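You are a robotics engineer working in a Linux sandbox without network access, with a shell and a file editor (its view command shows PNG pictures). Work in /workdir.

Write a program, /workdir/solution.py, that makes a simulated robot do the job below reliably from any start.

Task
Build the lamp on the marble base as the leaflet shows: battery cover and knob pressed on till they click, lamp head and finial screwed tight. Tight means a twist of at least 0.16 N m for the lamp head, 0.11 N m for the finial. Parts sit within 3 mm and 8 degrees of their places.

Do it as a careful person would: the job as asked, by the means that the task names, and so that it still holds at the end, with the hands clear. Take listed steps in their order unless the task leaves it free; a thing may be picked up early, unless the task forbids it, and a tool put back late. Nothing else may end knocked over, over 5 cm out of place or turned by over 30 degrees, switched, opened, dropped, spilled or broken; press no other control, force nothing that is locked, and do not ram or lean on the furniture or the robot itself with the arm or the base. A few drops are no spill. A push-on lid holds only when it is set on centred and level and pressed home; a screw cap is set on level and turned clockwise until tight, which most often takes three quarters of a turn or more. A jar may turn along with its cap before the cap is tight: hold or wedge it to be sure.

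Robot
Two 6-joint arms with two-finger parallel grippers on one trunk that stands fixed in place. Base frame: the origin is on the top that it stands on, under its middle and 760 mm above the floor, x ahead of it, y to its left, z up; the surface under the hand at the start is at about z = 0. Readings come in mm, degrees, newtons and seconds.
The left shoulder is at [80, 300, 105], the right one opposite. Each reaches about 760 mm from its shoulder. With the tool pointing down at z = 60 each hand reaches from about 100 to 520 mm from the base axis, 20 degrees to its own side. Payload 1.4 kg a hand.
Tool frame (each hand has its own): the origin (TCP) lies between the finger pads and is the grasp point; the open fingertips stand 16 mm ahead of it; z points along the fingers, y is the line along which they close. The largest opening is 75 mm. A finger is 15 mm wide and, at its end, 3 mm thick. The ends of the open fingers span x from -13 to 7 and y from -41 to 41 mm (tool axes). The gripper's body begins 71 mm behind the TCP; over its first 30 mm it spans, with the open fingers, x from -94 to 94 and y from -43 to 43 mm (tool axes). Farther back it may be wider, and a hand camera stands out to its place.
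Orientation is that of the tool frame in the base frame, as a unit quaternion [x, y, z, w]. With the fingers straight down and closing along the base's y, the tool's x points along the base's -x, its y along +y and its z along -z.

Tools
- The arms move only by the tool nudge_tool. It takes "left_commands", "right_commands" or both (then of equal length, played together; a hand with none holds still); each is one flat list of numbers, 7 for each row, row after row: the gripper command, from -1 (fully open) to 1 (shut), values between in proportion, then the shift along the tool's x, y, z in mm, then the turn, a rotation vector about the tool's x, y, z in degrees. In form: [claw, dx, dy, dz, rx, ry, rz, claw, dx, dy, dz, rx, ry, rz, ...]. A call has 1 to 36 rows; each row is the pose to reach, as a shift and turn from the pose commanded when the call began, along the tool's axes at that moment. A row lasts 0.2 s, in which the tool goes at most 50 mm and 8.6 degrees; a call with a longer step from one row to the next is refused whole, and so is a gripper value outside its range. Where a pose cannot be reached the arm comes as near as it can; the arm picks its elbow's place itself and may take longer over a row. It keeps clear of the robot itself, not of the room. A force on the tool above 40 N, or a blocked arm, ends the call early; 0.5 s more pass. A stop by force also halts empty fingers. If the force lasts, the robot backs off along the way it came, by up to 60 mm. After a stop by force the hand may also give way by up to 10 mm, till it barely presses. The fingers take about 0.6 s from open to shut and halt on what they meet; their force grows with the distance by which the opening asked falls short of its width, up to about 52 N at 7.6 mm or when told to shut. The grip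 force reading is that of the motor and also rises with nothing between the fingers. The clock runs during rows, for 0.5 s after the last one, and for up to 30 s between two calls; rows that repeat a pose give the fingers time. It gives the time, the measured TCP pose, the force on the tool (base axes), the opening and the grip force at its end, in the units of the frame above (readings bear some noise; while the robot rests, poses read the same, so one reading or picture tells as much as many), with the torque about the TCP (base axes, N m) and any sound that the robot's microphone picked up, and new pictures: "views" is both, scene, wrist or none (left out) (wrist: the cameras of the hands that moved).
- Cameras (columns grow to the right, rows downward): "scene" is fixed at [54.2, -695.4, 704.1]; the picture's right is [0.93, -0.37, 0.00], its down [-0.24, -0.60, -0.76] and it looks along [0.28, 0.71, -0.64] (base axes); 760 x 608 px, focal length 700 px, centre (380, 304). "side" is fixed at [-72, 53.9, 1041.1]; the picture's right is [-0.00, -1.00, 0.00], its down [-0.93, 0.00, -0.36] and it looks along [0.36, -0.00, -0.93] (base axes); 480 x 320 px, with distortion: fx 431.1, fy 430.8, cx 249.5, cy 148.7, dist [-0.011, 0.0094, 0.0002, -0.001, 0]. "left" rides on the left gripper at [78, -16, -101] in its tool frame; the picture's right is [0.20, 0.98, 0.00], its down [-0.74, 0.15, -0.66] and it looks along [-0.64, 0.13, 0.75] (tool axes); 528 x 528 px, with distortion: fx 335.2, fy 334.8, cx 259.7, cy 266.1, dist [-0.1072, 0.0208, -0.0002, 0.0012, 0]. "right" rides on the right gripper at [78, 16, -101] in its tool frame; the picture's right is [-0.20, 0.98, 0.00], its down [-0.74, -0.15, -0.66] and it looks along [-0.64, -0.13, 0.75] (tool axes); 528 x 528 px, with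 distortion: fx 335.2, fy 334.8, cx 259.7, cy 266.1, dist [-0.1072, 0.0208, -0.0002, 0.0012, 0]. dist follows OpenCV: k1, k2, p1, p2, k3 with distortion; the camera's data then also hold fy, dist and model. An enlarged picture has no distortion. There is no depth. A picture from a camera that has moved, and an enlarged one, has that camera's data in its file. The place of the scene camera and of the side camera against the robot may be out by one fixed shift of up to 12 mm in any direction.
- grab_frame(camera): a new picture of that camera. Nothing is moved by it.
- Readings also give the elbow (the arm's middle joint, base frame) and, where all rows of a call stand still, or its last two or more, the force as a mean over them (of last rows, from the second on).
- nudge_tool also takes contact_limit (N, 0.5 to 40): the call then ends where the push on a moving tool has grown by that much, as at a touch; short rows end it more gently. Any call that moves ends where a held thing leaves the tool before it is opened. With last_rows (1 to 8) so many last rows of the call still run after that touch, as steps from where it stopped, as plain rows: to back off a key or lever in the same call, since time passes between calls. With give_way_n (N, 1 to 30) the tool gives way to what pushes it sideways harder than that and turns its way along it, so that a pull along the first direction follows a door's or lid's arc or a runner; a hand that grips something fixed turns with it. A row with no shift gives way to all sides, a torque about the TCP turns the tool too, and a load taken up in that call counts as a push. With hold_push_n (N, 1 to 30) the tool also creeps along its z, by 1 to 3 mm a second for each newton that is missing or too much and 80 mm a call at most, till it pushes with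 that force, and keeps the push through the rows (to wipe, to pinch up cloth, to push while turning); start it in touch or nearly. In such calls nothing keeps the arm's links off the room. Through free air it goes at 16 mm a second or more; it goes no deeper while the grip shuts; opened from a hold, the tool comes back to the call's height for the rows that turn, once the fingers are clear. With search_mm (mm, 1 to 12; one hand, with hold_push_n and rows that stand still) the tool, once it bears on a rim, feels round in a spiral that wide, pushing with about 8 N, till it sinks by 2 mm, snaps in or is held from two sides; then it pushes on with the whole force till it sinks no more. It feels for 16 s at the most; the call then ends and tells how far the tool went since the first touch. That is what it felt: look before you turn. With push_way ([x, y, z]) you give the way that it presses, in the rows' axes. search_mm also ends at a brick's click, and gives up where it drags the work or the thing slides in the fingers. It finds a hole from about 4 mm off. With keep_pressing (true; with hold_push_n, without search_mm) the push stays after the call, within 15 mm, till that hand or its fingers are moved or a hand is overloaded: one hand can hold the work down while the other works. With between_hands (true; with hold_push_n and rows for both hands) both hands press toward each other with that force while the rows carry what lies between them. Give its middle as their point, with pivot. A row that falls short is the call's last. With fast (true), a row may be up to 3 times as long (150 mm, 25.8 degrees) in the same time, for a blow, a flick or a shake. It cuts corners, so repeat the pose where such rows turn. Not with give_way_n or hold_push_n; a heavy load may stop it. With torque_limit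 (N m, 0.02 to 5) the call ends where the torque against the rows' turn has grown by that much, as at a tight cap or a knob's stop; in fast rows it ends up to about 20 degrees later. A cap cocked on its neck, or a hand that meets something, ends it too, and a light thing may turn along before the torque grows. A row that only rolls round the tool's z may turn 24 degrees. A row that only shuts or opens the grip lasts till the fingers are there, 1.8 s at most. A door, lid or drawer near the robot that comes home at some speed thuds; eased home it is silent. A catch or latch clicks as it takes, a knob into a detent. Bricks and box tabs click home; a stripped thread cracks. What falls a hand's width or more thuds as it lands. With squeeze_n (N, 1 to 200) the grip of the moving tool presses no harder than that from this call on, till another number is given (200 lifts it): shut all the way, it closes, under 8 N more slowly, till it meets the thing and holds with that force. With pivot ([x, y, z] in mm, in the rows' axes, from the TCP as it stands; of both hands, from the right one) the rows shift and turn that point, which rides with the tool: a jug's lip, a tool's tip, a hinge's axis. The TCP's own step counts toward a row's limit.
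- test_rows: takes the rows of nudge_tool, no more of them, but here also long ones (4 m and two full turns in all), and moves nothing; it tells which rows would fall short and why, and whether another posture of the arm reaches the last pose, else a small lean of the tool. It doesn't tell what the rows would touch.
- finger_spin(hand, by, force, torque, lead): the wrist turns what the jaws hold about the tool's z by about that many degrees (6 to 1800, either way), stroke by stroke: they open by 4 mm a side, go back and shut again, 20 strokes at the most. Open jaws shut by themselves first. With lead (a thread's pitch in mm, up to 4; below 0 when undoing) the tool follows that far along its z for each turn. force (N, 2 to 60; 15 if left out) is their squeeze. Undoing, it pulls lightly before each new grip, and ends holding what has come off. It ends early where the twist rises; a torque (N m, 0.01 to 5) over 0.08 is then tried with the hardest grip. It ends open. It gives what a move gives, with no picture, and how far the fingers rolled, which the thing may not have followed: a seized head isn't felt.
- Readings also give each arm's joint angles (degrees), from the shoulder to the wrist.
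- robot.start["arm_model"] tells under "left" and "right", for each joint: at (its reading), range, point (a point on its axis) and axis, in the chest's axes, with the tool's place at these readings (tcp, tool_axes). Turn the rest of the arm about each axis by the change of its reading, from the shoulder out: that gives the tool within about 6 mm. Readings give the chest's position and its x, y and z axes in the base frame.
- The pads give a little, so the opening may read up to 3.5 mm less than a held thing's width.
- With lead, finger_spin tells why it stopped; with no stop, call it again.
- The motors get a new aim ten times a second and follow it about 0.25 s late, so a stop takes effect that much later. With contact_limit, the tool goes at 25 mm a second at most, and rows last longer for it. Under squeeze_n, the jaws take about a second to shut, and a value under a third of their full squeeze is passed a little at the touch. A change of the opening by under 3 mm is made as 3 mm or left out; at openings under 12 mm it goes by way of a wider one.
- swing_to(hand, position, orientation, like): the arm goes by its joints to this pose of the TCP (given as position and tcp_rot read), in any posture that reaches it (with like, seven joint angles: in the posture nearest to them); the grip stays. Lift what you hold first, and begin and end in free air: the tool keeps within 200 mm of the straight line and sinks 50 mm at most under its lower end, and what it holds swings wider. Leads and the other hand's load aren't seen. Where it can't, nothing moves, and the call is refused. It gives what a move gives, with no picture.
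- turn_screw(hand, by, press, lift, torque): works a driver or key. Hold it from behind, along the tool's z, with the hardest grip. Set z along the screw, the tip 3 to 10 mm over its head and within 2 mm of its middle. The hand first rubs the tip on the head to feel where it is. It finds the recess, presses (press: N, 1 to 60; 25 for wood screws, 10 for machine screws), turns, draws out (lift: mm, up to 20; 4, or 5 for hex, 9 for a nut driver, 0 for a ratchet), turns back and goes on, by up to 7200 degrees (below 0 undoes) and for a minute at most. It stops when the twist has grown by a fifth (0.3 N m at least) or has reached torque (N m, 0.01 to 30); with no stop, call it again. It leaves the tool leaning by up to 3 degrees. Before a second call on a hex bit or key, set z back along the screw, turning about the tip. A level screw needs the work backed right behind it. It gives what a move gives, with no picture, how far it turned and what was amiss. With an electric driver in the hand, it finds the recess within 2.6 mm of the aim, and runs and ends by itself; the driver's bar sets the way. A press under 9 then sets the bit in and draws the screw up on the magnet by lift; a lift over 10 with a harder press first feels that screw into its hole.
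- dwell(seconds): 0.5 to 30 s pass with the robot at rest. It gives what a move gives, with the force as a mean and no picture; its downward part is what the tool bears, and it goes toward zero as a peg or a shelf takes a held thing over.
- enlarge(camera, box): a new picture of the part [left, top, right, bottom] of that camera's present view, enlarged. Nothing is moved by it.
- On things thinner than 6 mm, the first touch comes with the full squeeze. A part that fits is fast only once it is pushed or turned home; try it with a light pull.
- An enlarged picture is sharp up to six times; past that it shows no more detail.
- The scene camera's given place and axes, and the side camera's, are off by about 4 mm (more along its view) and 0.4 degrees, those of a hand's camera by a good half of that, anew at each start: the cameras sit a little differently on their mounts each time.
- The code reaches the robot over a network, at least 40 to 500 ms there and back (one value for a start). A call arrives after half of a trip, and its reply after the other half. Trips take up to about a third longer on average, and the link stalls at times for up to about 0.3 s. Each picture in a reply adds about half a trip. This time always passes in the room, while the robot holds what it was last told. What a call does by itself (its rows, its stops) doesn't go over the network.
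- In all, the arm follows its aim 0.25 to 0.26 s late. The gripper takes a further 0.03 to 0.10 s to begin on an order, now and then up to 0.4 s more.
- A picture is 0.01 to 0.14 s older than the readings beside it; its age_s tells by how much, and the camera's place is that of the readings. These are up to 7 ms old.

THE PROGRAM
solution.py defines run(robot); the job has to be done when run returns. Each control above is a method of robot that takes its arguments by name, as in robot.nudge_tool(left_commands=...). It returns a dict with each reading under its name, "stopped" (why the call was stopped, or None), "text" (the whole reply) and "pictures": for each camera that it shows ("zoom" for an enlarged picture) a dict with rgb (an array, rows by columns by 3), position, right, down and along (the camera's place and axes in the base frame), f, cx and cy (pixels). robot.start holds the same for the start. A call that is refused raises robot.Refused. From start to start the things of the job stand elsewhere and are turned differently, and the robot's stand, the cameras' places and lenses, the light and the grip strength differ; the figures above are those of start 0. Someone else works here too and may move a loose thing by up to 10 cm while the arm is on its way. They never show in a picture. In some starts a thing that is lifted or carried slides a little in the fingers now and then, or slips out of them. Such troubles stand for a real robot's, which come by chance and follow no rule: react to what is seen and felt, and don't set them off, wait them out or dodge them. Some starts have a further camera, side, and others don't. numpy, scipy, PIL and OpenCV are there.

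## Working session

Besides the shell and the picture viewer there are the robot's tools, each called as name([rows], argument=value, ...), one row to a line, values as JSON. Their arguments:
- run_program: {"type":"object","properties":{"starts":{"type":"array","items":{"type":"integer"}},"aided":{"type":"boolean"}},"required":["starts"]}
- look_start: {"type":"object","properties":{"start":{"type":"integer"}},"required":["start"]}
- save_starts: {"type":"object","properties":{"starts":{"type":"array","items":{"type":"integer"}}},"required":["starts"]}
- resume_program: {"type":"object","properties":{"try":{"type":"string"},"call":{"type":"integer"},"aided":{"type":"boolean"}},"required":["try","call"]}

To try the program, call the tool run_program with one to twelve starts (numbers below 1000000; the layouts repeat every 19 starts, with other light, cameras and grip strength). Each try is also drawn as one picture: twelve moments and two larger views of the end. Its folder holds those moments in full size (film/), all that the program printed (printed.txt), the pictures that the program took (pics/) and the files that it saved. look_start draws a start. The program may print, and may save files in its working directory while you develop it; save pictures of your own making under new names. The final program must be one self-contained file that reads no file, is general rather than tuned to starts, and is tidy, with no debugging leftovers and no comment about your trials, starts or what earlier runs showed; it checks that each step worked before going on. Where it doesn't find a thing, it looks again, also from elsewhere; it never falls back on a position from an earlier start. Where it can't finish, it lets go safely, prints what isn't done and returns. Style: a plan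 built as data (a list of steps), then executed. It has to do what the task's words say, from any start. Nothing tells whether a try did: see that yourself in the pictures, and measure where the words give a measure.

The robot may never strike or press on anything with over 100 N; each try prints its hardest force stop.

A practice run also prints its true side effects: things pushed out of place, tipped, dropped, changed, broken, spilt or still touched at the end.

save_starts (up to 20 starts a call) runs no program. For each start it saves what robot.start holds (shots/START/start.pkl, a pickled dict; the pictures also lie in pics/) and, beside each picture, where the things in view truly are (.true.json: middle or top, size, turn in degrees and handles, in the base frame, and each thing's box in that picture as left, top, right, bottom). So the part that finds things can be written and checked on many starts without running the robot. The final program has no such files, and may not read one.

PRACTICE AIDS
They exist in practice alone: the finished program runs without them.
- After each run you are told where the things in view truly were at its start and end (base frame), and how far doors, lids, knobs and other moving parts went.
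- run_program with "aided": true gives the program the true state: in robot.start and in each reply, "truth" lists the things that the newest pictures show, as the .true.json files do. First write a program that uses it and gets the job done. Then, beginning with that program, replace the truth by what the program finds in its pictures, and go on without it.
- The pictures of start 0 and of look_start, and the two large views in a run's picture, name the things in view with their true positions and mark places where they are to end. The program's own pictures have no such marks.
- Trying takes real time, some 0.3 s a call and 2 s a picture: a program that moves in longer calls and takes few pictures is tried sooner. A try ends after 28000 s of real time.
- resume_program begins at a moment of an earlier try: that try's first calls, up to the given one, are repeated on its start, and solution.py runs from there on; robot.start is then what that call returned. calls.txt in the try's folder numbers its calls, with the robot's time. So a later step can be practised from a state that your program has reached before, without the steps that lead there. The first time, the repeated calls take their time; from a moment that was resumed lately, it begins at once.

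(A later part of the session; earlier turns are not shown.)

```bash
cd /workdir/dev && cat src/45_arm* src/50_models* src/52_parts*
```

```text
# ---------------------------------------------------------------- moving an arm

WIDEST, MOST_ROWS = 75.0, 36
STIFFNESS = np.radians([80.0, 80.0, 80.0, 10.0, 10.0, 10.0])
FRICTION = np.array([0.43, 0.2, 1.0, 0.62, 0.68, 0.8])
FRICTION_BY_LOAD = np.array([0.0, 0.26, 0.0, 0.47, 0.6, 0.0])
DROOP = np.array([0.0, 0.08, 0.17, 0.0, 0.0, 0.0])
TAP_SCATTER = np.array([0.07, 0.13, 0.09, 0.08, 0.07, 0.07])
PULSE_YIELD = 0.55
JOINT_LEVERS = np.array([8.0, 8.0, 7.0, 6.0, 6.0, 5.0])
EACH = np.arange(6)


class Arm:
    """One arm, led by its joints: each is commanded ahead of its goal by what its friction holds back."""

    def __init__(self, robot, side):
        self.robot, self.side = robot, side
        self.chain = Chain(robot.start["arm_model"][side], pose(robot.start["chest position"]))
        self.q = self.chain.at.copy()
        self.slack = np.zeros(6)
        self.opening = self.asked_opening = WIDEST
        self.command = self.chain.read_pose(self.q)
        self.lag, self.breakaway = np.array([DROOP, -DROOP]), np.zeros((2, 6))
        self.rest = np.array([10.0, -35.0, 100.0, 65.0, 90.0, 0.0])
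        self.load, self.weight = None, 0.0
        self.reply, self.sounds = robot.start, ""
        self.partner = None

    def state(self):
        return ArmState(self.chain, self.q, self.slack, self.opening)

    def tool(self):
        return self.chain.true_pose(self.q, self.slack)

    def bodies(self, tool=None, opening=None):
        """The hand with its camera and its load, where it is or at another pose."""
        tool = self.tool() if tool is None else tool
        carried = [(self.load[0], tool @ self.load[1])] if self.load else []
        return hand_bodies(tool, self.opening if opening is None else opening) + [(CAMERA, tool)] + carried

    def links(self, q):
        """The hand, the wrist and the forearm in a posture."""
        return self.bodies(self.chain.true_pose(q)) + [(WRIST, self.chain.wrist(q)), (FOREARM, self.chain.forearm(q))]

    def drag(self, q, ways):
        """How far each joint, moving in these ways, stays behind its command."""
        return FRICTION + FRICTION_BY_LOAD * np.abs(self.chain.loads(q)) + self.lag[(ways > 0).astype(int), EACH]

    def take(self, reply):
        q = np.array(reply[f"{self.side}_joint angles"], float)[JOINTS]
        slope, rounding = self.chain.jacobian(q)[:3], reply[f"{self.side}_position"] - self.chain.read_pose(q)[:3, 3]
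        q += np.linalg.solve(slope.T @ slope + 8 * np.eye(6), slope.T @ rounding)
        self.slack = np.clip(self.slack + (q - self.q) / np.maximum(self.chain.backlash, 0.01), -1, 1)
        self.q, self.opening, self.reply = q, reply[f"{self.side}_opening"], reply
        self.sounds += str(reply.get("heard", ""))

    def play(self, rows, **options):
        """Plays the rows; a refusal or an early stop is trouble."""
        try:
            self.take(self.robot.nudge_tool(**{f"{self.side}_commands": np.ravel(rows).tolist()}, **options))
        except self.robot.Refused as refusal:
            raise Trouble(f"a move of the {self.side} arm was refused: {refusal}") from refusal
        if self.reply["stopped"]:
            self.halt(self.reply["stopped"].split(";")[0])

    def halt(self, reason):
        """Ends a move. A stop resets the commands of both arms, so both are given new ones."""
        log('   HALT', self.side, self.reply['time_s'], self.tool()[:3, 3], 'F', self.reply[self.side + '_wrist_force'], self.opening, reason)  # DEV
        for arm in (self, self.partner):
            arm.swing(arm.q)
        raise Stopped(f"the {self.side} arm {reason}")

    def send(self, commands, **options):
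        """Plays joint commands."""
        poses = [self.command]
        for q in commands:
            last, target = poses[-1], self.chain.read_pose(q + self.pushing(q, self.weight * UP))
            step = inverse(last) @ target
            count = int(max(np.linalg.norm(step[:3, 3]) / 49, np.linalg.norm(turn_of(step)) / 8.4)) + 1
            poses += [between(last, target, (k + 1) / count) for k in range(count)]
        for first in range(1, len(poses), MOST_ROWS):
            targets = poses[first:first + MOST_ROWS]
            rows = [[1 - 2 * self.asked_opening / WIDEST, *row[:3, 3], *turn_of(row)] for row in inverse(self.command) @ targets]
            self.play(rows, **options)
            self.command = targets[-1]
            log('   send', self.side, len(rows), self.reply['time_s'], self.tool()[:3, 3], 'lag', commands[-1] - self.q, 'F', self.reply[self.side + '_wrist_force'], self.opening, self.reply['stopped'] or '', [(k, v) for k, v in self.reply.items() if not k.startswith(('left', 'right', 'chest', 'stopped', 'text', 'time_s', 'pictures', 'truth'))] or '')  # DEV
            if np.abs(turn_of(self.command @ inverse(self.chain.read_pose(self.q)))).max() > 25:
                self.halt("did not follow")

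    def swing(self, q):
        """Goes to a posture by an absolute order, after which the commanded pose is known exactly."""
        self.command = self.chain.read_pose(q)
        with contextlib.suppress(self.robot.Refused):
            self.take(self.robot.swing_to(
                hand=self.side, position=self.command[:3, 3].tolist(), like=np.insert(q, 2, 0).tolist(),
                orientation=Rotation.from_matrix(self.command[:3, :3]).as_quat().tolist()))
            log('   swing', self.reply['time_s'], self.q - q)  # DEV

    def course(self, postures, pace):
        """Joint angles row by row along the postures, at most about pace mm apart, eased at both ends."""
        postures = np.array([self.q, *postures])
        along = np.r_[0, np.cumsum(np.linalg.norm(np.diff(postures, axis=0) * JOINT_LEVERS, axis=1) + 1e-6)]
        count = int(along[-1] / pace) + 3
        speeds = np.minimum(np.minimum(np.arange(count) + 0.7, np.arange(count)[::-1] + 0.4), 2.5)
        marks = np.cumsum(speeds) / speeds.sum() * along[-1]
        return np.array([np.interp(marks, along, column) for column in postures.T]).T

    def leads(self, course):
        """For each row of a course, the way that each joint is moving: -1, 0 or 1."""
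        ways, heading, anchor = np.zeros_like(course), np.zeros(6), self.q.copy()
        for joint in EACH:
            begun = 0
            for row, angle in enumerate(course[:, joint]):
                if (angle - anchor[joint]) * heading[joint] >= 0 and heading[joint]:
                    anchor[joint], begun = angle, row + 1
                elif abs(angle - anchor[joint]) > 0.3:
                    heading[joint], anchor[joint] = np.sign(angle - anchor[joint]), angle
                    ways[begun:row, joint], begun = heading[joint], row + 1
                ways[row, joint] = heading[joint]
        return ways

    def follow(self, postures, pace=40.0, push=0.0, free=True, **options):
        """Moves through the postures, pushing down with so many N; in free air it learns from where it comes to rest."""
        course, before = self.course(postures, pace), self.q
        ways = self.leads(course)
        commands = [q + way * self.drag(q, way) + self.pushing(q, -push * UP) for q, way in zip(course, ways)]
        self.send([*commands, commands[-1]], **options)
        if free and np.abs(course[-1] - self.q).max() > 3.5:
            self.halt("did not arrive")
        if free:
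            sure = (ways[-1] * (course[-1] - course[max(-6, -len(course))]) > 0.6) & (np.abs(self.q - before) > 1)
            short = (course[-1] - self.q) * sure
            if self.load:
                sag = self.pushing(self.q, UP) * sure
                self.weight = np.clip(self.weight + sag @ short / (sag @ sag + 0.7), 0, 3)
            else:
                self.learn(self.lag, ways[-1], 0.5 * np.clip(ways[-1] * short, -0.3, 0.3))
        log('     follow short', ways[-1] * (course[-1] - self.q), 'ways', ways[-1], 'weight', round(self.weight, 2))  # DEV

    @staticmethod
    def learn(table, ways, change):
        index = (ways > 0).astype(int), EACH
        table[index] = np.clip(table[index] + change * np.abs(ways), -0.5, 1.0)

    def line(self, target, start=None, q=None):
        """The postures along a straight line of the tool, or None."""
        start, q = (self.tool(), self.q) if start is None else (start, q)
        step = inverse(start) @ target
        count = int(max(np.linalg.norm(step[:3, 3]) / 15, np.linalg.norm(turn_of(step)) / 5)) + 1
        postures = []
        for k in range(count):
            q = self.chain.solve(between(start, target, (k + 1) / count), q)
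            if q is None:
                return None
            postures.append(q)
        return postures

    def glide(self, target, pace=25.0, **options):
        """Moves the tool along a straight line."""
        postures = self.line(target)
        if postures is None:
            raise Trouble(f"the {self.side} arm does not reach {target[:3, 3].round()}")
        self.follow(postures, pace, **options)

    def circle(self, start, pivot, angle, **options):
        """Moves the tool from a pose round the vertical through a point."""
        postures = [self.q]
        for part in np.linspace(0, angle, int(abs(angle) / 5) + 2)[1:]:
            postures.append(self.chain.solve(turned(start, part * UP, pivot), postures[-1]))
            if postures[-1] is None:
                postures.pop()
                break
        self.follow(postures, 50, **options)

    def settle(self, target, point, within, tries=8):
        """Taps the joints, in steps finer than their friction allows otherwise, till the tool has the pose.

        The tolerances are those of a point in the tool frame: sideways, in height, in lean and in heading.
        It gives the miss that is left, as a multiple of them."""
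        within = np.array(within)[[0, 0, 1, 2, 2, 3]]
        for count in range(tries + 1):
            tool = self.tool()
            miss = np.r_[apply(target, point) - apply(tool, point), turn_of(target @ inverse(tool))] / within
            log('     settle miss', miss * within)  # DEV
            if np.abs(miss).max() < 1 + 0.06 * count or count == tries:
                break
            self.tap(fewest_steps(self.chain.jacobian(self.q, apply(tool, point)) / within[:, None], miss))
        return np.abs(miss).max()

    def tap(self, wanted):
        """Moves each joint by about so much, with a short pulse past its friction."""
        ways, before = np.sign(wanted), self.q
        wanted = np.abs(wanted) + np.abs(ways) * self.chain.backlash * (1 - ways * self.slack)
        small, drag = wanted < 0.6, self.drag(before, ways)
        pulse = ways * (drag + np.where(small, self.breakaway[(ways > 0).astype(int), EACH] + wanted / PULSE_YIELD, wanted))
        rest = ways * np.where(small, wanted, drag + wanted)
        self.send([before + pulse, before + pulse, before + rest, before + rest])
        gone = ways * (self.q - before)
        short = np.clip(0.6 * (wanted - gone) / PULSE_YIELD, -0.3, 0.3)
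        self.learn(self.breakaway, ways, np.where(gone < 0.03, 0.12 + 0.5 * wanted, short) * small)
        self.learn(self.lag, ways, 0.4 * short * ~small)
        log('     tap', wanted * ways, 'gone', self.q - before)  # DEV

    def set_opening(self, opening, **options):
        """Works the fingers and leaves the arm as it is."""
        self.asked_opening = float(np.clip(opening, 0, WIDEST))
        row = [1 - 2 * self.asked_opening / WIDEST, 0, 0, 0, 0, 0, 0]
        self.play([row] * (2 if opening else 6), **options)
        log('   fingers', self.side, self.reply['time_s'], self.opening, self.reply[self.side + '_grip_force'], self.tool()[:3, 3], self.reply['stopped'] or '', self.reply.get('heard', ''))  # DEV

    def pushing(self, q, force, point=PAD):
        """The joint commands, beyond a posture, with which a point in the tool frame pushes with this force."""
        return self.chain.jacobian(q, apply(self.chain.read_pose(q), point))[:3].T @ force / np.radians(1000) / STIFFNESS


def fewest_steps(slope, miss):
    """Joint steps that take most of the miss away, with as few and as sure-footed joints as will do."""
    scatter = TAP_SCATTER * np.linalg.norm(slope, axis=0)
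    best, steps = np.inf, np.zeros(6)
    for count in range(1, 7):
        for joints in map(list, itertools.combinations(EACH, count)):
            part = slope[:, joints]
            step = np.linalg.solve(part.T @ part + np.diag((scatter[joints] * 3) ** 2), part.T @ miss)
            left = ((miss - part @ step) ** 2).sum() + (scatter[joints] ** 2 * (1 + 9 * step ** 2) + 0.02).sum()
            if left < best:
                best, steps = left, np.zeros(6)
                steps[joints] = step
    return steps


# ---------------------------------------------------------------- the things on the table

SLAB_TOP, ROD_TOP, WELL, STEM = 32.0, 170.0, (0.0, -52.0), (0.0, 52.0)
BASE = Solid([box(110, 150, 2, SLAB_TOP),
              lathe([(4, SLAB_TOP), (4, ROD_TOP - 2.3), (2.8, ROD_TOP)], 24),
              lathe([(3, SLAB_TOP), (3, SLAB_TOP + 8), (2.5, SLAB_TOP + 8.5)], 16, STEM)],
             [(oblong(54, 22, SLAB_TOP, WELL), UP)], faint_above=ROD_TOP - 3)
TRAY_FLOOR = 5.0
RAILS = [box(330, 6, 0, 11, (0, 117)), box(330, 6, 0, 11, (0, -117)), box(6, 240, 0, 11, (162, 0)),
         box(6, 240, 0, 11, (-162, 0))]
TRAY = Solid(RAILS + [box(329, 239, 0, TRAY_FLOOR)], [(oblong(318, 228, TRAY_FLOOR), UP)], spacing=4)
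TRAY_RIM = Solid(RAILS, spacing=4)
TRAY_BESIDE_BASE = {"left": (-40.0, 230.0), "right": (-30.0, -235.0)}

# Room that the hands keep out of: behind the base, where the leaflet leans, and past the trays.
BEHIND_BASE = Solid([np.array([[x, y, z] for x, z in ((132, 0), (400, 0), (400, 290), (305, 290)) for y in (-225, 225)])],
                    spacing=15)
KETTLE_ROOM = np.array([[x, y, z] for x, y in ((58, 190), (85, 165), (460, 165), (460, 400), (0, 400), (15, 280))
                        for z in (0, 270)])
JUG_ROOM = np.vstack([lathe([(64, 0), (64, 85), (55, 215)], 16, (x, 299)) for x in (-92, -64)])
PAST_TRAY = {"left": Solid([KETTLE_ROOM, JUG_ROOM], spacing=15),
             "right": Solid([box(700, 200, 0, 100, (0, -360))], spacing=15)}
UNSEEN_PARTS = Solid([box(470, 380, 0, 95)], spacing=15)
UNSEEN_LAMP = Solid([lathe([(125, 0), (125, 190)], 12)], spacing=15)
MAST = Solid([lathe([(65, 0), (65, 60)], 12), box(120, 70, 0, 500, (-30, 0))], spacing=15)
ARM_FOOT = Solid([lathe([(62, 0), (62, 150)], 12)], spacing=10)


# ---------------------------------------------------------------- the parts

ALL_ROUND = range(0, 360, 15)
FLATS = np.arange(22.5, 360, 45)
STEEP = (40, 36, 43, 32, 28)
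GENTLE = (15, 22, 8, 30, 38, 0, 45)
SQUARE = (0, 90, 180, 270)
OVER_RIM = 7.5
ANY_TILT = (-22, -14, -6, 1, 8, 20, 34, 43)

# Colours, as the middle and the spread of the three tones.
BRASS = (2.9, 0.57, -0.12), (0.3, 0.1, 0.05)
AMBER = (2.85, 0.58, 0.0), (0.2, 0.1, 0.04)
GREEN = (2.77, 0.0, -0.23), (0.2, 0.12, 0.08)
RED = (2.78, 0.58, 0.27), (0.2, 0.15, 0.07)
RUST = (2.78, 0.55, 0.14), (0.2, 0.15, 0.06)
BLUE = (2.8, -0.38, 0.02), (0.25, 0.15, 0.06)
WHITE = (3.15, 0.08, 0.0), (0.13, 0.1, 0.04)
BLACK = (2.58, 0.03, 0.0), (0.13, 0.08, 0.04)


@dataclass(eq=False)
class Part:
    """A part's shape, upright on its own origin, and how it is held."""
    solid: Solid
    colour: tuple
    period: float               # the turn about its axis after which it is the same again; 0 if it is round
    width: float                # between the fingers
    tips: float                 # the height of the fingertips over its foot
    tilts: tuple                # of the grips, the best one first
    headings: object = ALL_ROUND    # of the grips, in its own frame
    leans: tuple = (0,)         # the turns about its x at which it comes to rest
    falls: tuple = ()           # further ones, after a fall
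    weight: float = 0.4         # in N
    marks: Solid = None         # what tells how it is turned, where its outline does not

    def grip(self, heading, tilt, tips=None):
        """The tool's pose in the part's frame."""
        axes = hand_axes(heading, tilt)
        return pose(((tips or self.tips) - ((TIP_CORNERS - PAD) @ axes[2]).min()) * UP, axes) @ pose(-PAD)

    def grips(self, frame, raised=False, awkward=False):
        """For the part in this pose, each way to grip it: the tool's pose in its frame, its width there, and a cost.

        Awkward grips have any tilt, and take a box near its end."""
        if lean_of(frame) < 40:
            for (rank, tilt), heading in itertools.product(enumerate(ANY_TILT[::-1] if awkward else self.tilts), self.headings):
                length, width = np.ptp(self.solid.corners @ turn(heading * UP), axis=0)[:2]
                short, width = (awkward * (length / 4 + 1), width) if self.headings is SQUARE else (0, self.width)
                grip = shifted(self.grip(heading, tilt, max(self.tips, OVER_RIM * raised)), -short * way(heading))
                yield grip, width, rank + (width - self.width) / 6
            return
        corners, belly = apply(frame, self.solid.corners), apply(frame, [0, 0, min(self.solid.height / 2, self.tips + 7)])
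        for flip, tilt in itertools.product(SQUARE if self.headings is SQUARE else (0, 180), ANY_TILT):
            axes = hand_axes(heading_of(frame[:3, 2]) + flip, tilt)
            lift = max(0, corners[:, 2].min() + max(1.5, OVER_RIM * raised) - belly[2] - ((TIP_CORNERS - PAD) @ axes[2]).min())
            yield inverse(frame) @ pose(belly + lift * UP, axes) @ pose(-PAD), np.ptp(corners @ axes[:, 1]), 0

    def resting(self, place, yaw, lean=0):
        """Its pose when it rests with its lower body over a place on a level top."""
        axes = turn([0, 0, yaw]) @ turn([lean, 0, 0])
        return pose(place - 8 * axes[:, 2] * [1, 1, 0] - (self.solid.corners @ axes[2]).min() * UP, axes)


def drilled(profile, hole, sides=48):
    rims = [(circle(hole, profile[-1][1], sides), UP), (circle(hole, 0, sides), -UP)]
    return Solid([lathe(profile, sides)], rims, 1)


def chamfered(radius, height, chamfer, hole, sides=48):
    return drilled([(radius - chamfer, 0), (radius, chamfer), (radius, height - chamfer), (radius - chamfer, height)],
                   hole, sides)


def block(radius, height, colour):
    return Part(chamfered(radius, height, 5, 5, 8), colour, 45, 2 * radius * np.cos(np.pi / 8), 3, STEEP, FLATS)


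RING = Part(chamfered(12, 10, 1, 5), BRASS, 0, 24, 1.5, STEEP, falls=(90,))
SPOKES = Solid([box(42, 3, 75, 76.5, (35, 0)) @ turn([0, 0, yaw]) for yaw in (0, 120, 240)])
PARTS = {
    "battery pack": Part(Solid([box(52, 20, 0, 22)], (), 1), BLUE, 180, 20, 13.5, GENTLE, SQUARE, (0, 90)),
    "dimmer knob": Part(Solid([lathe([(12, 0), (12, 15.5), (10.5, 17)])], (), 1), BLACK, 0, 24, 4, GENTLE),
    "battery cover": Part(Solid([box(61, 29, 0, 16)], (), 1), BRASS, 180, 29, 4, GENTLE, SQUARE),
    "column foot": Part(drilled([(22, 0), (22, 8), (17, 10), (11, 11.4), (5, 12)], 4.8), BRASS, 0, 44, 1.5, STEEP,
                        weight=1.0),
    "clear block": block(26, 26, WHITE),
    "amber block": block(23, 24, AMBER),
    "green block": block(19, 20, GREEN),
    "first ring": RING, "second ring": RING, "third ring": RING,
    "red bead": Part(chamfered(16, 18, 5, 4.8), RED, 0, 32, 2.5, STEEP),
    "lamp head": Part(Solid([lathe([(19, 0), (20, 1), (20, 15.2)]), lathe([(13.6, 15.2), (13.6, 21.2)]),
                             lathe([(10.2, 21.2), (10.2, 61)]), lathe([(2.8, 61), (2.8, 81.2), (2, 82)], 24)],
                            [(circle(4.8, 0), -UP)], 1), BRASS, 0, 40, 1.5, (42, 38), leans=(102, 0), weight=1.3),
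    "diffuser tube": Part(drilled([(19, 0), (19, 42)], 15.2), WHITE, 0, 38, 10, (50, 46, 54, 42), falls=(90,)),
    "lampshade": Part(Solid([lathe([(75, 0), (60, 78)], 64), lathe([(11.8, 72.8), (11.8, 86.6)])],
                            [(circle(3.6, 86.6), UP), (circle(58, 78, 64), UP)], window=(57, 78)),
                      RUST, 120, 24, 79, (62, 58, 66), weight=0.8, marks=SPOKES),
    "finial": Part(Solid([lathe([(8, 0), (8, 5)]), lathe([(11.7, 5), (11.7, 15.7), (8, 21.2), (0.5, 23)])], (), 1),
                   BRASS, 0, 23.4, 5.5, (47, 44, 50, 40), falls=(90,)),
}
```

```bash
cd /workdir/dev && cat src/55_rig* src/58_finder* src/35_fit*
```

```text
# ---------------------------------------------------------------- both arms among the things

SIDES = {"left": 1, "right": -1}
ELBOW_ROOM = 40.0
# The gaps that a way keeps, the best first: in full, and as they grow for each mm from an end that has less.
BERTHS = [(22, 0.1), (14, 0.03), (6, 0.0)]
RAISINGS = [(0, 10, -10), (10, 0, -10), (12, 10, -10), (25, 0, -10), (25, 10, 0), (40, -10, 0), (40, 10, 0), (10, 25, 0)]


class Rig:
    """The arms and their cameras, and what is known to stand around them."""

    def __init__(self, robot):
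        self.robot = robot
        self.arms = {side: Arm(robot, side) for side in SIDES}
        self.lenses = {side: self.view(arm, robot.start["pictures"][side]) for side, arm in self.arms.items()}
        self.random = np.random.default_rng(0)
        self.things = {"mast": (MAST, np.eye(4))}
        for side, arm in self.arms.items():
            self.things[f"{side} foot"] = ARM_FOOT, pose([*arm.chain.points[0, :2], 0])
            arm.partner = self.arms["left" if side == "right" else "right"]

    def view(self, arm, picture):
        keep(arm, picture, self)  # DEV
        return View(picture, arm.state(), [each.state() for each in self.arms.values()])

    def foresee(self, arm, q):
        """The view that an arm's camera would have at these joint angles, without a picture of its own."""
        view = copy.copy(self.lenses[arm.side])
        view.state = ArmState(arm.chain, q, arm.slack, arm.opening)
        view.states = [view.state, arm.partner.state()]
        view.place()
        return view

    def look(self, arm):
        return self.view(arm, self.robot.grab_frame(camera=arm.side)["pictures"][arm.side])

    def look_closely(self, arm, point, width):
        """An enlarged view that is so many mm wide around a point."""
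        lens = self.foresee(arm, arm.q)
        plane = (lens.project(point) - lens.centre) / lens.focal
        middle = lens.centre + lens.focal * plane / (1 + 0.1 * min(plane @ plane, 1))
        limit = lens.rgb.shape[0]
        half = np.clip(width / 2 * lens.focal[0] / np.linalg.norm(point - lens.eye), limit / 12, limit / 2)
        corner = np.clip(middle - half, 0, limit - 2 * half)
        reply = self.robot.enlarge(camera=arm.side, box=[int(value) for value in (*corner, *(corner + 2 * half))])
        return self.view(arm, reply["pictures"]["zoom"])

    def gap(self, arm, q, enough=30.0, without=()):
        """How near the hand, with its load, comes to anything in this posture; the other arm counts as wider than it is."""
        links, other = arm.links(q), arm.partner
        things = [thing for name, thing in self.things.items() if name not in without]
        least = clearance(links[:-1], things, min(enough, lowest(links)))
        return clearance(links, other.links(other.q), least + ELBOW_ROOM) - ELBOW_ROOM

    def comfort(self, arm, tool, opening, without=()):
        """How well an empty hand can work at a pose close to things, or minus infinity if it cannot."""
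        q = arm.chain.solve(tool)
        if q is None or arm.chain.room(q) < 0.5:
            return -np.inf
        palm, *fingers = hand_bodies(tool, opening)
        things = [thing for name, thing in self.things.items() if name not in without]
        body = [palm, (CAMERA, tool), (WRIST, arm.chain.wrist(q))]
        body_gap = clearance(body, things, min(20, lowest(body)))
        if body_gap < 4:
            return -np.inf
        finger_gap = clearance(fingers, [(TRAY_RIM if solid is TRAY else solid, frame) for solid, frame in things], 8)
        if min(finger_gap, lowest(fingers)) < 0.8:
            return -np.inf
        across = max(0, -SIDES[arm.side] * heading_of(tool[:3, 3] - arm.chain.points[0]) - 25)
        strain = 10 / (1 + min(arm.chain.room(q), 15)) + abs(q[4] - 90) / 30 + (max(0, 50 - q[2]) / 10) ** 2
        return -10 / finger_gap - 40 / body_gap - across / 15 - strain

    def posture(self, arm, tool, gap=25.0):
        """The joint angles for a pose that is well clear of everything, or None."""
        q = arm.chain.solve(tool)
        return q if q is not None and arm.chain.room(q) > 2 and self.gap(arm, q, gap) >= gap else None

    def vantage(self, arm, point, merit, count=30, rolls=(0, 0), stay=True):
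        """The posture, of the present one and some that look at a point, whose view has the most merit."""
        on_tool, bearing = self.lenses[arm.side].on_tool, heading_of(point - arm.chain.points[0])

        def drawn():
            askew, tilt, distance, up, aside = self.random.uniform([-75, 10, 220, 8, -12], [75, 70, 330, 26, 12])
            axes = hand_axes(bearing + askew, tilt) @ turn([0, 0, self.random.uniform(*rolls)])
            return self.posture(arm, pose(point - axes @ (on_tool[:3, 3] + distance * turn([aside, -up, 0])[:, 2]), axes))

        found = list(itertools.islice((q for q in (drawn() for _ in range(50 * count)) if q is not None), count))
        if stay and self.gap(arm, arm.q) >= 18:
            found.append(arm.q)
        if not found:
            raise Trouble(f"the {arm.side} hand finds no place to look from")
        return max(found, key=lambda q: merit(self.foresee(arm, q)) * (1.3 if q is arm.q else 1))

    def lifted(self, arm, q):
        """Some postures in which the hand is higher than in this one."""
        postures = [arm.chain.solve(shifted(arm.chain.true_pose(q), height * UP), q) for height in (45, 90)]
        postures += [q - [0, back, up, tip, 0, 0] for back, up, tip in RAISINGS]
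        return [each for each in postures if each is not None and arm.chain.room(each) > 0]

    def route(self, arm, goal, berths=BERTHS):
        """The shortest of some plain ways to a posture that keeps clear of everything, as postures, or None."""
        def length(first, second):
            return np.linalg.norm((nodes[first] - nodes[second]) * JOINT_LEVERS)

        @functools.cache
        def gap(*q):
            return self.gap(arm, np.array(q), berths[0][0])

        @functools.cache
        def free(first, second, margin, growth):
            count = int(length(first, second) / 18) + 2
            for k in sorted(range(1, count + 1), key=lambda k: abs(k - count / 2)):
                q = nodes[first] + (nodes[second] - nodes[first]) * k / count
                if gap(*q) < min(margin, *(gap(*end) - 1.5 + growth * np.linalg.norm((q - end) * JOINT_LEVERS) for end in nodes[:2])):
                    return False
            return True

        if clearance(arm.links(goal), arm.partner.links(arm.partner.q)) < 15:
            return None
        raised = self.lifted(arm, arm.q)
        nodes = [arm.q, goal, arm.rest, *raised, *self.lifted(arm, goal)]
        paths = [[node for node in (0, first, middle, last, 1) if node is not None] for middle in (None, 2)
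                 for first in (None, *range(3, 3 + len(raised))) for last in (None, *range(3 + len(raised), len(nodes)))]
        paths.sort(key=lambda path: sum(map(length, path, path[1:])) + 20 * len(path))
        for berth, path in itertools.product(berths, paths):
            if all(free(*leg, *berth) for leg in itertools.pairwise(path)):
                if berth != BERTHS[0]: log('    narrow route', berth, path)  # DEV
                return [nodes[node] for node in path[1:]]
        return None

    def go(self, arm, goal):
        """Moves an arm to a posture, clear of everything."""
        if np.abs(goal - arm.q).max() > 1.2:
            if (postures := self.route(arm, goal)) is None:
                raise Trouble(f"the {arm.side} arm finds no free way")
            arm.follow(postures, 28.0 if arm.load else 40.0)

    def rest(self):
        """Sends both arms to rest, first the one that reaches farther across."""
        for arm in sorted(self.arms.values(), key=lambda arm: -arm.q[0]):
            self.go(arm, arm.rest)

    def reach(self, arm, tool, *later):
        """Moves a hand to a pose, after the other arm has made room for that and for the later poses."""
        other, goals = arm.partner, [arm.chain.solve(each) for each in (tool, *later)]
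        if goals[0] is None:
            raise Trouble(f"the {arm.side} arm does not reach {tool[:3, 3].round()}")
        links = [link for q in goals if q is not None for link in arm.links(q)]
        for retreat in [other.rest - [aside, 0, 0, 0, 0, 0] for aside in (0, 35, 70)]:
            if clearance(links, other.links(other.q), 100) > ELBOW_ROOM + 20 and self.route(arm, goals[0], BERTHS[:2]):
                break
            self.go(other, retreat)
        self.go(arm, goals[0])


# ---------------------------------------------------------------- finding the parts

PLAN_STEP = 3.0
WELL_SEEN, BARELY_SEEN = 0.25, 0.2
FLOORS = {"left tray": TRAY_FLOOR, "right tray": TRAY_FLOOR, "base": SLAB_TOP}


class Finder:
    """Finds loose parts by their colours in a plan of the table, and then by their edges."""

    def __init__(self, things, views):
        self.things, self.views = things, views
        grid = np.mgrid[40:680:PLAN_STEP, -620:620:PLAN_STEP, 0:1].transpose(1, 2, 3, 0)
        self.shape, self.ground = grid.shape[:2], floor_under(things, grid.reshape(-1, 3))
        self.weights = [view.merits(self.ground + 15 * UP) for view in views]

    def spots(self, part):
        """The places where the part's colour stands out most, each with its share of that colour."""
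        points = self.ground + min(0.7 * part.solid.height, 30) * UP
        total, likeness = sum(self.weights) + 0.02, np.zeros(len(points))
        for view, weights in zip(self.views, self.weights):
            seen = weights > 0
            colours = tones(sample(view.rgb, view.project(points).reshape(*self.shape, 2)).reshape(-1, 3)[seen])
            likeness[seen] += weights[seen] * resemblance(colours, part.colour)
        size = 0.5 * part.solid.radius / PLAN_STEP
        inner, outer = (cv2.GaussianBlur((likeness / total).reshape(self.shape), (0, 0), blur) for blur in (size, 2.5 * size))
        contrast = inner - outer
        peaks = np.flatnonzero((contrast == cv2.dilate(contrast, np.ones((7, 7)))) & (contrast > max(0.03, 0.2 * contrast.max())))
        return [(self.ground[peak], inner.flat[peak]) for peak in peaks[np.argsort(-contrast.flat[peaks])[:12]]]

    def best_views(self, point, count):
        merits = np.array([view.merits(point[None])[0] for view in self.views])
        return [self.views[k] for k in np.argsort(-merits)[:count] if merits[k] > 0]

    def sightings(self, part, leans):
        """Poses that the part may have, each with a measure of how well the pictures show it there."""
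        solid, rough = part.solid, []
        grain = max(2.5, solid.radius / 10)
        span = min(0.6 * solid.bound, 6 * grain)
        for place, share in self.spots(part):
            views, tried = self.best_views(place + 9 * UP, 4), []
            for lean in leans:
                period = 1 if part.marks else part.period or (360 if lean else 1)
                for yaw in np.arange(0, period, 22.5):
                    frame = part.resting(place, yaw, lean)
                    for _ in range(2 if solid.radius > 50 else 1):
                        frame = search(views, solid, frame, [span, span, 0, 0, 0, 11 * (period > 1)], grain)
                    tried.append((support(views, solid, frame, grain), share, frame))
            rough += sorted(tried, key=lambda each: -each[0])[:len(leans)]
        found = []
        for _, share, frame in sorted(rough, key=lambda each: -each[0] * each[1] ** 0.3)[:6]:
            views, turns = self.best_views(apply(frame, solid.middle), 10), bool(part.period or lean_of(frame) > 20)
            frame = shifted(frame, (floor_under(self.things, frame[None, :3, 3])[0, 2] - lowest([(solid, frame)])) * UP)
            frame = search(views, solid, frame, [1.5 * grain, 1.5 * grain, 0, 0, 0, 6 * turns], grain / 2)
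            if support(views, solid, frame, grain / 2) > 0.1:
                frame = fit(views, solid, frame, [3, 3, 0.4, 0.7, 0.7, 5 * turns], [grain, 2, 1.5])
                found.append((support(views, solid, frame, 1.0) * min(1, share / 0.3) ** 0.4, frame))
        return found

    def by_marks(self, part, frame):
        """The pose, turned about its own axis, in which the pictures show the part's marks."""
        views = self.best_views(apply(frame, part.marks.middle), 10)
        _ = [round(support(views, part.marks, frame @ standing((0, 0, 0), yaw), 1.5), 2) for yaw in range(0, 120, 2)]; log('  marks', max(_), np.sort(_)[-8])  # DEV
        return max((frame @ standing((0, 0, 0), yaw) for yaw in range(part.period)),
                   key=lambda frame: support(views, part.marks, frame, 1.5))

    def by_label(self, part, frame):
        """The pose, of the four that look alike, in which the printed face of the battery is its top."""
        strip = np.array([[x, y, part.solid.height] for x in range(-15, 16) for y in range(-4, 5)])

        def print_share(frame):
            points, printed, seen = apply(frame, strip), 0.1 + 0.03 * frame[2, 2], 1.0
            for view in self.views:
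                weights = view.merits(points) * (unit(view.eye - points) @ frame[:3, 2] > 0.3) / 10
                reds = sample(view.rgb, view.project(points)[None])[0, :, 0]
                printed += weights @ (reds > 1.3 * np.percentile(reds, 25) + 12)
                seen += weights.sum()
            return printed / seen

        return max((turned(frame, roll * frame[:3, 0], apply(frame, part.solid.middle)) for roll in (0, 90, 180, 270)), key=print_share)

    def find(self, names, toppled=False):
        """Enters these parts among the things, the surest first, and returns those that it did not find."""
        missing = list(names)
        seen = [(sure, part, frame) for part in dict.fromkeys(PARTS[name] for name in names)
                for sure, frame in self.sightings(part, part.leans + part.falls * toppled)]
        self.seen = seen  # DEV
        for sure, part, frame in sorted(seen, key=lambda each: -each[0]):
            name = next((name for name in missing if PARTS[name] is part), None)
            known = [thing for other, thing in self.things.items() if other in PARTS and other not in missing]
            if name and sure > WELL_SEEN and clearance([(part.solid, frame)], known) > -2.5:
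                if part.marks:
                    frame = self.by_marks(part, frame)
                elif name == "battery pack":
                    frame = self.by_label(part, frame)
                log('  found', name, frame[:3, 3], round(heading_of(frame[:3, 0])), round(lean_of(frame)), round(sure, 2))  # DEV
                self.things[name] = part.solid, frame
                missing.remove(name)
        return missing


def floor_under(things, points):
    """The points, dropped onto the table, a tray or the base."""
    points = points * [1, 1, 0]
    for name, height in FLOORS.items():
        solid, frame = things[name]
        points[(np.abs(apply(inverse(frame), points)) < solid.corners.max(0) - 2).all(1), 2] = height
    return points


def resemblance(colours, colour):
    return np.exp(-0.5 * (((colours - colour[0]) / colour[1]) ** 2).sum(-1))


# ---------------------------------------------------------------- fitting

FAINT_EDGE, CLEAR_EDGE, RUN = 0.012, 0.04, 6.0


def refine(misses, spreads, scales, values=None, worth=1.0):
    """The values that make the misses small. Their spreads hold them near zero; misses over a scale count less."""
    spreads = np.asarray(spreads, float)
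    values = np.zeros(len(spreads)) if values is None else values
    for scale in scales:
        now = misses(values)
        slope = np.array([misses(values + step) - now for step in np.diag(spreads) * 1e-4]).T * 1e4
        weights = worth / (scale ** 2 + now ** 2)
        firmness = slope.T @ (weights[:, None] * slope) + np.eye(len(spreads))
        values = values - spreads * np.linalg.solve(firmness, slope.T @ (weights * now) + values / spreads)
    misses(values)
    return values


class Outline:
    """The edges that a placed solid should show in a view, and what the picture has beside them."""

    def __init__(self, view, solid, frame, others=(), chosen=None):
        points, runs = solid.outline(apply(inverse(frame), view.eye))
        kept = view.sees(apply(frame, points), others, own=solid)
        if chosen is not None:
            kept &= chosen(points)
        self.view, self.frame, self.points = view, frame, points[kept]
        self.pixels = view.project(apply(frame, self.points))
        runs = view.project(apply(frame, self.points + runs[kept])) - self.pixels
        self.normals = unit(runs)[:, ::-1] * [1, -1]
        self.pixel_size = np.linalg.norm(apply(frame, self.points) - view.eye, axis=1) / view.focal[0]
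        self.lengths = np.linalg.norm(runs, axis=1) * self.pixel_size
        self.steps = self.heights = self.clarity = self.found = self.strength = None

    def __len__(self):
        return len(self.points)

    def scan(self, reach, blur):
        """Measures how clear an edge there is at each distance, up to so many mm, beside the expected ones."""
        size = np.median(self.pixel_size)
        blur = max(blur / size, 0.8)
        aside = round(3.3 * np.hypot(blur, 1) / blur)
        count = max(int(np.ceil(reach / size / (0.6 * blur))), aside)
        self.steps = np.arange(-count, count + 1) * 0.6 * blur
        trails = self.pixels[:, None] + self.steps[:, None] * self.normals[:, None]
        across, down = (sample(image, trails) for image in self.view.slopes(blur))
        through = across * self.normals[:, None, :1] + down * self.normals[:, None, 1:]
        apart = (self.pixels[:, None] - self.pixels) * size
        sideways = (apart * self.normals).sum(2)
        near = np.exp(-(apart ** 2).sum(2) / RUN ** 2 - sideways ** 2 + 10 * (self.normals @ self.normals.T - 1))
        near = near * self.lengths + 1e-9
        near /= near.sum(1, keepdims=True)
        through = np.tensordot(near, through, 1)
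        self.heights = np.linalg.norm(through, axis=2)
        padded = np.pad(through, ((0, 0), (aside, aside), (0, 0)), "edge")
        shading = (padded[:, 2 * aside:] + padded[:, :-2 * aside]) / 2
        crisp = np.clip(((through - shading) * through).sum(2) / 0.6, 0, self.heights ** 2)
        clutter = near @ (across ** 2 + down ** 2).sum(2)
        self.clarity = crisp / (clutter + FAINT_EDGE ** 2) * self.heights / (self.heights + CLEAR_EDGE)
        return self

    def seek(self, reach):
        """Takes the best edge near each expected one."""
        self.scan(reach, reach / 5)
        before, here, after = self.heights[:, :-2], self.heights[:, 1:-1], self.heights[:, 2:]
        clarity = self.clarity[:, 1:-1] * (here >= before) * (here > after)
        best = np.arange(len(self)), (clarity * np.exp(-(self.steps[1:-1] / self.steps[-1]) ** 2)).argmax(1)
        part = (before - after)[best] / np.minimum(2 * (before - 2 * here + after)[best], -1e-9)
        self.found = self.steps[1:-1][best[1]] + np.clip(part, -0.5, 0.5) * (self.steps[1] - self.steps[0])
        self.strength = clarity[best] * self.lengths
        return self

    def offsets(self, frame):
        return ((self.view.project(apply(frame, self.points)) - self.pixels) * self.normals).sum(1)

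    def misses(self, frame):
        """How far, in mm, the solid's edges lie from those found."""
        return (self.offsets(frame) - self.found) * self.pixel_size

    def votes(self, changes):
        """The length of clear edge that agrees with each of these changes of the pose."""
        slope = np.array([self.offsets(moved(self.frame, step)) for step in np.eye(6)])
        places = np.rint((changes @ slope - self.steps[0]) / (self.steps[1] - self.steps[0])).astype(int)
        clarity = np.pad(self.clarity, ((0, 0), (1, 1)))
        return clarity[np.arange(len(self)), np.clip(places + 1, 0, len(self.steps) + 1)] @ self.lengths


def outlines(views, solid, frame, others=(), chosen=None):
    found = [Outline(view, solid, frame, others, chosen) for view in views]
    return [outline for outline in found if len(outline) > 5]


def moved(frame, values):
    """The pose, shifted by the first three values and turned by the last three about its own origin."""
    return pose(frame[:3, 3] + values[:3], turn(values[3:]) @ frame[:3, :3])


def best_change(shown, spans, grain, size, axes):
    """The change of pose within the spans along the axes, on a grid as fine as the grain, that suits the outlines best."""
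    levers = np.r_[1, 1, 1, np.full(3, np.radians(size))]
    counts = np.ceil(np.array(spans) * levers / grain).astype(int)
    grid = np.array(list(itertools.product(*[range(-n, n + 1) for n in counts])))
    changes = (grid * grain / levers) @ np.kron(np.eye(2), axes.T)
    votes = sum(edges.scan(np.linalg.norm(counts) * grain, grain).votes(changes) for edges in shown) + 1e-6
    return changes[np.argmax(votes * (1 - 0.1 * (grid ** 2).sum(1) / (counts @ counts)))]


def search(views, solid, frame, spans, grain, others=(), axes=np.eye(3)):
    return moved(frame, best_change(outlines(views, solid, frame, others), spans, grain, solid.size, axes))


def fit(views, solid, guess, spreads, reaches, others=(), start=None, axes=np.eye(3)):
    """The pose that fits the edges in the pictures best, as far from the guess as the spreads along the axes allow."""
    start = guess if start is None else start
    spreads, along = np.maximum(spreads, 1e-3), np.kron(np.eye(2), axes)
    values = np.r_[(start - guess)[:3, 3], turn_of(start @ inverse(guess))] @ along
    for reach in reaches:
        found = [each.seek(reach) for each in outlines(views, solid, moved(guess, along @ values), others)]
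        if not found:
            raise Trouble("a thing is not in the picture")
        values = refine(lambda values: np.concatenate([each.misses(moved(guess, along @ values)) for each in found]),
                        spreads, [reach, reach / 3, reach / 5], values, 0.1 * np.concatenate([each.strength for each in found]))
    return moved(guess, along @ values)


def relate(views, solid, guess, spreads, known, focus, span, axes=np.eye(3)):
    """The pose of a solid against known ones, above all near the focus; they set each view's camera right on the way."""
    cameras, along, starts = [view.pose for view in views], np.kron(np.eye(2), axes), []
    for view in views:
        for things, reach in ((known + [(solid, guess)], 9), (known, 6)):
            if shown := [edges for thing in things for edges in outlines([view], *thing, known + [(solid, guess)])]:
                change = best_change(shown, [reach, reach, 0, 0, 0, 0], reach / 15, 1, view.pose[:3, :3])
                view.pose = shifted(view.pose, -change[:3])
        starts.append(search([view], solid, guess, [span, span, 0, 0, 0, 0], 0.5, known, view.pose[:3, :3]))
    values = np.concatenate([np.zeros(6)] + [np.r_[view.eye - camera[:3, 3], 0, 0, 0] for view, camera in zip(views, cameras)])
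    spreads = np.r_[np.maximum(spreads, 1e-3), np.tile([1.5, 1.5, 1.5, 0.3, 0.3, 0.3], len(views))]
    for reach in (1.2, 0.9, 0.6):
        own = [edges.seek(reach) for view, start in zip(views, starts) for edges in outlines([view], solid, start, known)]
        rest = [edges.seek(reach) for thing in known for edges in outlines(views, *thing, known + [(solid, starts[0])])]

        def misses(values):
            for view, camera, error in zip(views, cameras, values[6:].reshape(-1, 6)):
                view.pose = shifted(turned(camera, error[3:], focus), error[:3])
            frame = moved(guess, along @ values[:6])
            return np.concatenate([edges.misses(frame) for edges in own] + [edges.misses(edges.frame) for edges in rest])

        if not own:
            raise Trouble("a thing is not in the picture")
        nearness = [np.exp(-np.linalg.norm(apply(edges.frame, edges.points) - focus, axis=1) / 50) for edges in rest]
        worth = np.concatenate([edges.strength for edges in own] + [edges.strength * near for edges, near in zip(rest, nearness)])
        values = refine(misses, spreads, [10 * reach], values, 50 * worth)
        values = refine(misses, spreads, [reach, reach / 3, reach / 4], values, 0.1 * worth)
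        starts = [moved(guess, along @ values[:6])] * len(views)
    log('    cameras', *values[6:].reshape(-1, 6)[:, :3], [round(sum(e.strength.sum() for e in rest if e.view is v) / (1 + sum(e.lengths.sum() for e in rest if e.view is v)), 2) for v in views])  # DEV
    return starts[0]


def support(views, solid, frame, grain, others=()):
    """The share of the solid's outline that the pictures show as clear edges."""
    shown = outlines(views, solid, frame, others)
    agreeing = sum(edges.scan(grain, grain).votes(np.zeros((1, 6)))[0] for edges in shown)
    return agreeing / (sum(edges.lengths.sum() for edges in shown) + 10)
```

```bash
cd /workdir/dev && cat src/30_view* harness.py ed.py ckl.py lg.sh res.py rv.py
```

```text
# ---------------------------------------------------------------- pictures

TONES = np.array([[0.2, 0.7, 0.4], [0.2, 0.0, -0.8], [0.2, -0.7, 0.4]], np.float32)


class View:
    """A hand camera's picture without distortion, with the state of the arms when it was taken."""

    def __init__(self, picture, state, states):
        self.state, self.states = state, states
        self.focal = np.array([picture["f"], picture.get("fy", picture["f"])], float)
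        self.centre = np.array([picture["cx"], picture["cy"]]) - 0.5
        self.rgb = np.ascontiguousarray(picture["rgb"])
        if picture.get("dist") is not None:
            lens = np.array([[self.focal[0], 0, self.centre[0]], [0, self.focal[1], self.centre[1]], [0, 0, 1]])
            maps = cv2.initUndistortRectifyMap(lens, np.array(picture["dist"]), None, lens,
                                               self.rgb.shape[1::-1], cv2.CV_32FC1)
            self.rgb = cv2.remap(self.rgb, *maps, cv2.INTER_CUBIC, borderMode=cv2.BORDER_REPLICATE)
        axes = Rotation.from_matrix(np.c_[picture["right"], picture["down"], picture["along"]]).as_matrix()
        self.on_tool = inverse(state.chain.read_pose(state.q)) @ pose(picture["position"], axes)
        self.blur = self.gradients = None
        self.number = len(KEPT) - 1  # DEV
        self.place()

    def place(self):
        """Sets the camera's pose from the arm's present calibration."""
        self.pose = self.state.tool() @ self.state.chain.mount @ self.on_tool

    @property
    def eye(self):
        return self.pose[:3, 3]

    def project(self, points):
        local = (points - self.eye) @ self.pose[:3, :3]
        return self.centre + self.focal * local[..., :2] / np.maximum(local[..., 2:], 1.0)

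    def rays(self, pixels):
        plane = (pixels - self.centre) / self.focal
        return unit(np.concatenate([plane, np.ones_like(plane[..., :1])], axis=-1)) @ self.pose[:3, :3].T

    def inside(self, pixels, border=3):
        return ((pixels > border) & (pixels < np.array(self.rgb.shape[1::-1]) - 1 - border)).all(-1)

    def sees(self, points, others=(), margin=1.0, own=None):
        """Whether each point is in the picture and not behind a hand or one of the placed solids."""
        seen = self.inside(self.project(points)) & ((points - self.eye) @ self.pose[:3, 2] > 20)
        for solid, frame in [body for state in self.states for body in state.bodies()] + list(others):
            if solid is not own:
                back = inverse(frame)
                seen[seen] = ~solid.hides(apply(back, points[seen]), apply(back, self.eye), margin)
        return seen

    def merits(self, points, others=()):
        """From 0 to 1, how well the view shows each of these points on the table: near, from above and not hidden."""
        rays = self.eye - points
        distance = np.linalg.norm(rays, axis=1)
        steep = np.clip(rays[:, 2] / distance / 0.85, 0, 1) ** 3
        return self.sees(points, others, 6) * steep * np.minimum(280 / distance, 1) ** 2

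    def slopes(self, blur):
        """The gradients of the three tones at that blur, scaled so that a step reads its height."""
        blur = 0.8 * 1.4 ** max(0, round(np.log(blur / 0.8) / np.log(1.4)))
        if blur != self.blur:
            smooth = cv2.GaussianBlur(tones(self.rgb), (0, 0), blur)
            scale = 1.25 * np.hypot(blur, 0.8)
            self.gradients = [cv2.Sobel(smooth, -1, *order, ksize=1, scale=scale) for order in ((1, 0), (0, 1))]
            self.blur = blur
        return self.gradients


def tones(rgb):
    """Brightness, red against blue and purple against green, as logarithms."""
    return np.log(rgb.astype(np.float32) + 25) @ TONES


def sample(image, pixels):
    """The image's values at a table of pixel positions."""
    return cv2.remap(image, pixels.astype(np.float32), None, cv2.INTER_LINEAR, borderMode=cv2.BORDER_REPLICATE)
import base64, zlib, traceback
class Spy:
    def __init__(s, r, start, n): s.r = r; s.start = start; s.Refused = r.Refused; s.n = n
    def __getattr__(s, name):
        def f(**k):
            s.n += 1; return getattr(s.r, name)(**k)
        return f
ARM_KEYS = 'q slack opening asked_opening command lag breakaway weight'.split()
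def solid_of(n):
    return PARTS[n].solid if n in PARTS else {'base': BASE, 'mast': MAST, 'behind base': BEHIND_BASE}.get(n) or (ARM_FOOT if 'foot' in n else PAST_TRAY[n.split()[1]] if 'past' in n else TRAY)
def snapshot(b, step, **more):
    rig = b.rig; n = rig.robot.n; start = rig.robot.start
    start = {**start, 'pictures': {c: {**p, 'rgb': np.zeros_like(p['rgb'])} for c, p in start['pictures'].items() if c in SIDES}}
    open(f'ck{n}.pkl', 'wb').write(zlib.compress(pickle.dumps(dict(start=start, errors=rig.errors, things={n: f for n, (_, f) in rig.things.items()}, step=step, calls=n, more=more, built=b.built, layout=b.layout,
                     arms={s: {**{k: getattr(a, k) for k in ARM_KEYS}, 'load': a.load and ([n for n in PARTS if PARTS[n].solid is a.load[0]][0], a.load[1])} for s, a in rig.arms.items()}))))
    log('CHECKPOINT', n, 'next step', step, list(more), 'wall', round(time.time() - T0), 'cpu', round(time.process_time()))
def restore(robot):
    if isinstance(CK, list):
        ck = min(CK, key=lambda c: np.abs(np.subtract(c['key'], robot.start['left_position'] + robot.start['right_position'])).sum())
        rig = Rig(Spy(robot, robot.start, 0))
    else:
        ck = CK; rig = Rig(Spy(robot, ck['start'], ck['calls']))
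    s = Survey(rig); b = Builder(rig, s); rig.errors = s.errors = ck['errors']; b.layout = ck['layout']
    pickle.dump(rig.robot.start, open('start.pkl', 'wb'))
    set_errors(s.chains, [], rig.errors)
    rig.things.update({n: (solid_of(n), f) for n, f in ck['things'].items()}); s.fence()
    if 'arms' in ck:
        b.built = ck['built']
        for side, a in rig.arms.items():
            for k in ARM_KEYS: setattr(a, k, ck['arms'][side][k])
            load = ck['arms'][side]['load']; a.load = load and (PARTS[load[0]].solid, load[1])
    else: s.raise_hands()
    return b, ck
T0 = time.time()
def sub(p,*pairs):
    import glob
    p=glob.glob('/workdir/dev/src/'+p+'*')[0] if p[0].isdigit() else p
    s=open(p).read()
    for a,b in zip(pairs[::2],pairs[1::2]):
        if isinstance(a,tuple):
            i=s.index(a[0]);j=s.index(a[1],i) if a[1] else len(s);s=s[:i]+b+s[j:]
        else:
            assert s.count(a)==1,(p,a,s.count(a));s=s.replace(a,b)
    open(p,'w').write(s)
# offline rig from a checkpoint: from ckl import *; b=ckload('020_start118',531)
import glob,pickle,zlib,types,os
os.environ['OMP_NUM_THREADS']='1'
_src=''.join(open(f).read() for f in sorted(glob.glob('/workdir/dev/src/*.py')))+open('/workdir/dev/harness.py').read()
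open('/tmp/all_.py','w').write(_src)
exec(compile(_src,'/tmp/all_.py','exec'))
def log(*a):
    if VERB:print(*a)
VERB=[]
def keep(*a):KEPT.append(1)
def show(*a,**k):pass
def cks(run):return {pickle.loads(zlib.decompress(open(f,'rb').read()))['step']:int(f.split('ck')[-1][:-4]) for f in glob.glob(f'/workdir/runs/{run}/ck*.pkl')}
def ckload(run,n=None,step=None):
    global CK
    n=n or cks(run)[step]
    CK=pickle.loads(zlib.decompress(open(f'/workdir/runs/{run}/ck{n}.pkl','rb').read()))
    d=os.getcwd();os.chdir('/tmp');b,ck=restore(types.SimpleNamespace(Refused=Exception));os.chdir(d);return b
#!/bin/bash
# digest of a log: lg.sh RUN [extra grep -v pattern]
awk '/^ +tap /{t++;next} /settle miss/{m=$0;next} /follow short|picture [0-9]/{next} /^ +send /{if($0!~/stopped|reach|heard|\[\(/)next} {if(m){print "   ["t+0" taps]"m;m="";t=0} print}' /workdir/runs/$1/log.txt | /workdir/dev/sq.sh | sed -E "s/\{'left'.*//" | grep -vE "${2:-^$}" | cut -c1-${W:-210}
def run(robot):
    b, ck = restore(robot)
    try:
        for k in range(ck['step'], LAST + 1):
            if k > ck['step']: snapshot(b, k)
            log('STEP', PLAN[k].name); b.do(PLAN[k])
        b.rig.rest()
    except Exception: log(traceback.format_exc()); print(traceback.format_exc()[-200:])
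LAST = 14
"""views of a run with the things and held parts of that moment"""
from data import *
def solid_of(n):
    return PARTS[n].solid if n in PARTS else BASE if n=='base' else None
def views(run):
    run='/workdir/runs/'+run;start=pickle.load(open(run+'/start.pkl','rb'))
    ch={h:Chain(start['arm_model'][h],pose(start['chest position'])) for h in SIDES};V=[]
    with open(run+'/views.pkl','rb') as f:
        while True:
            try:d=pickle.load(f)
            except EOFError:break
            st={h:ArmState(ch[h],*d['states'][h]) for h in ch};p={**d['picture'],'rgb':cv2.imdecode(d['picture']['rgb'],1)}
            v=View(p,st[d['side']],list(st.values()));v.side=d['side'];v.number=len(V);v.st=st
            v.things={n:(solid_of(n),F) for n,F in d['things'].items() if solid_of(n)};v.held=d['held'];V.append(v)
            if d['errors'] is not None: err=d['errors']
    set_errors(list(ch.values()),V,err);return V
```

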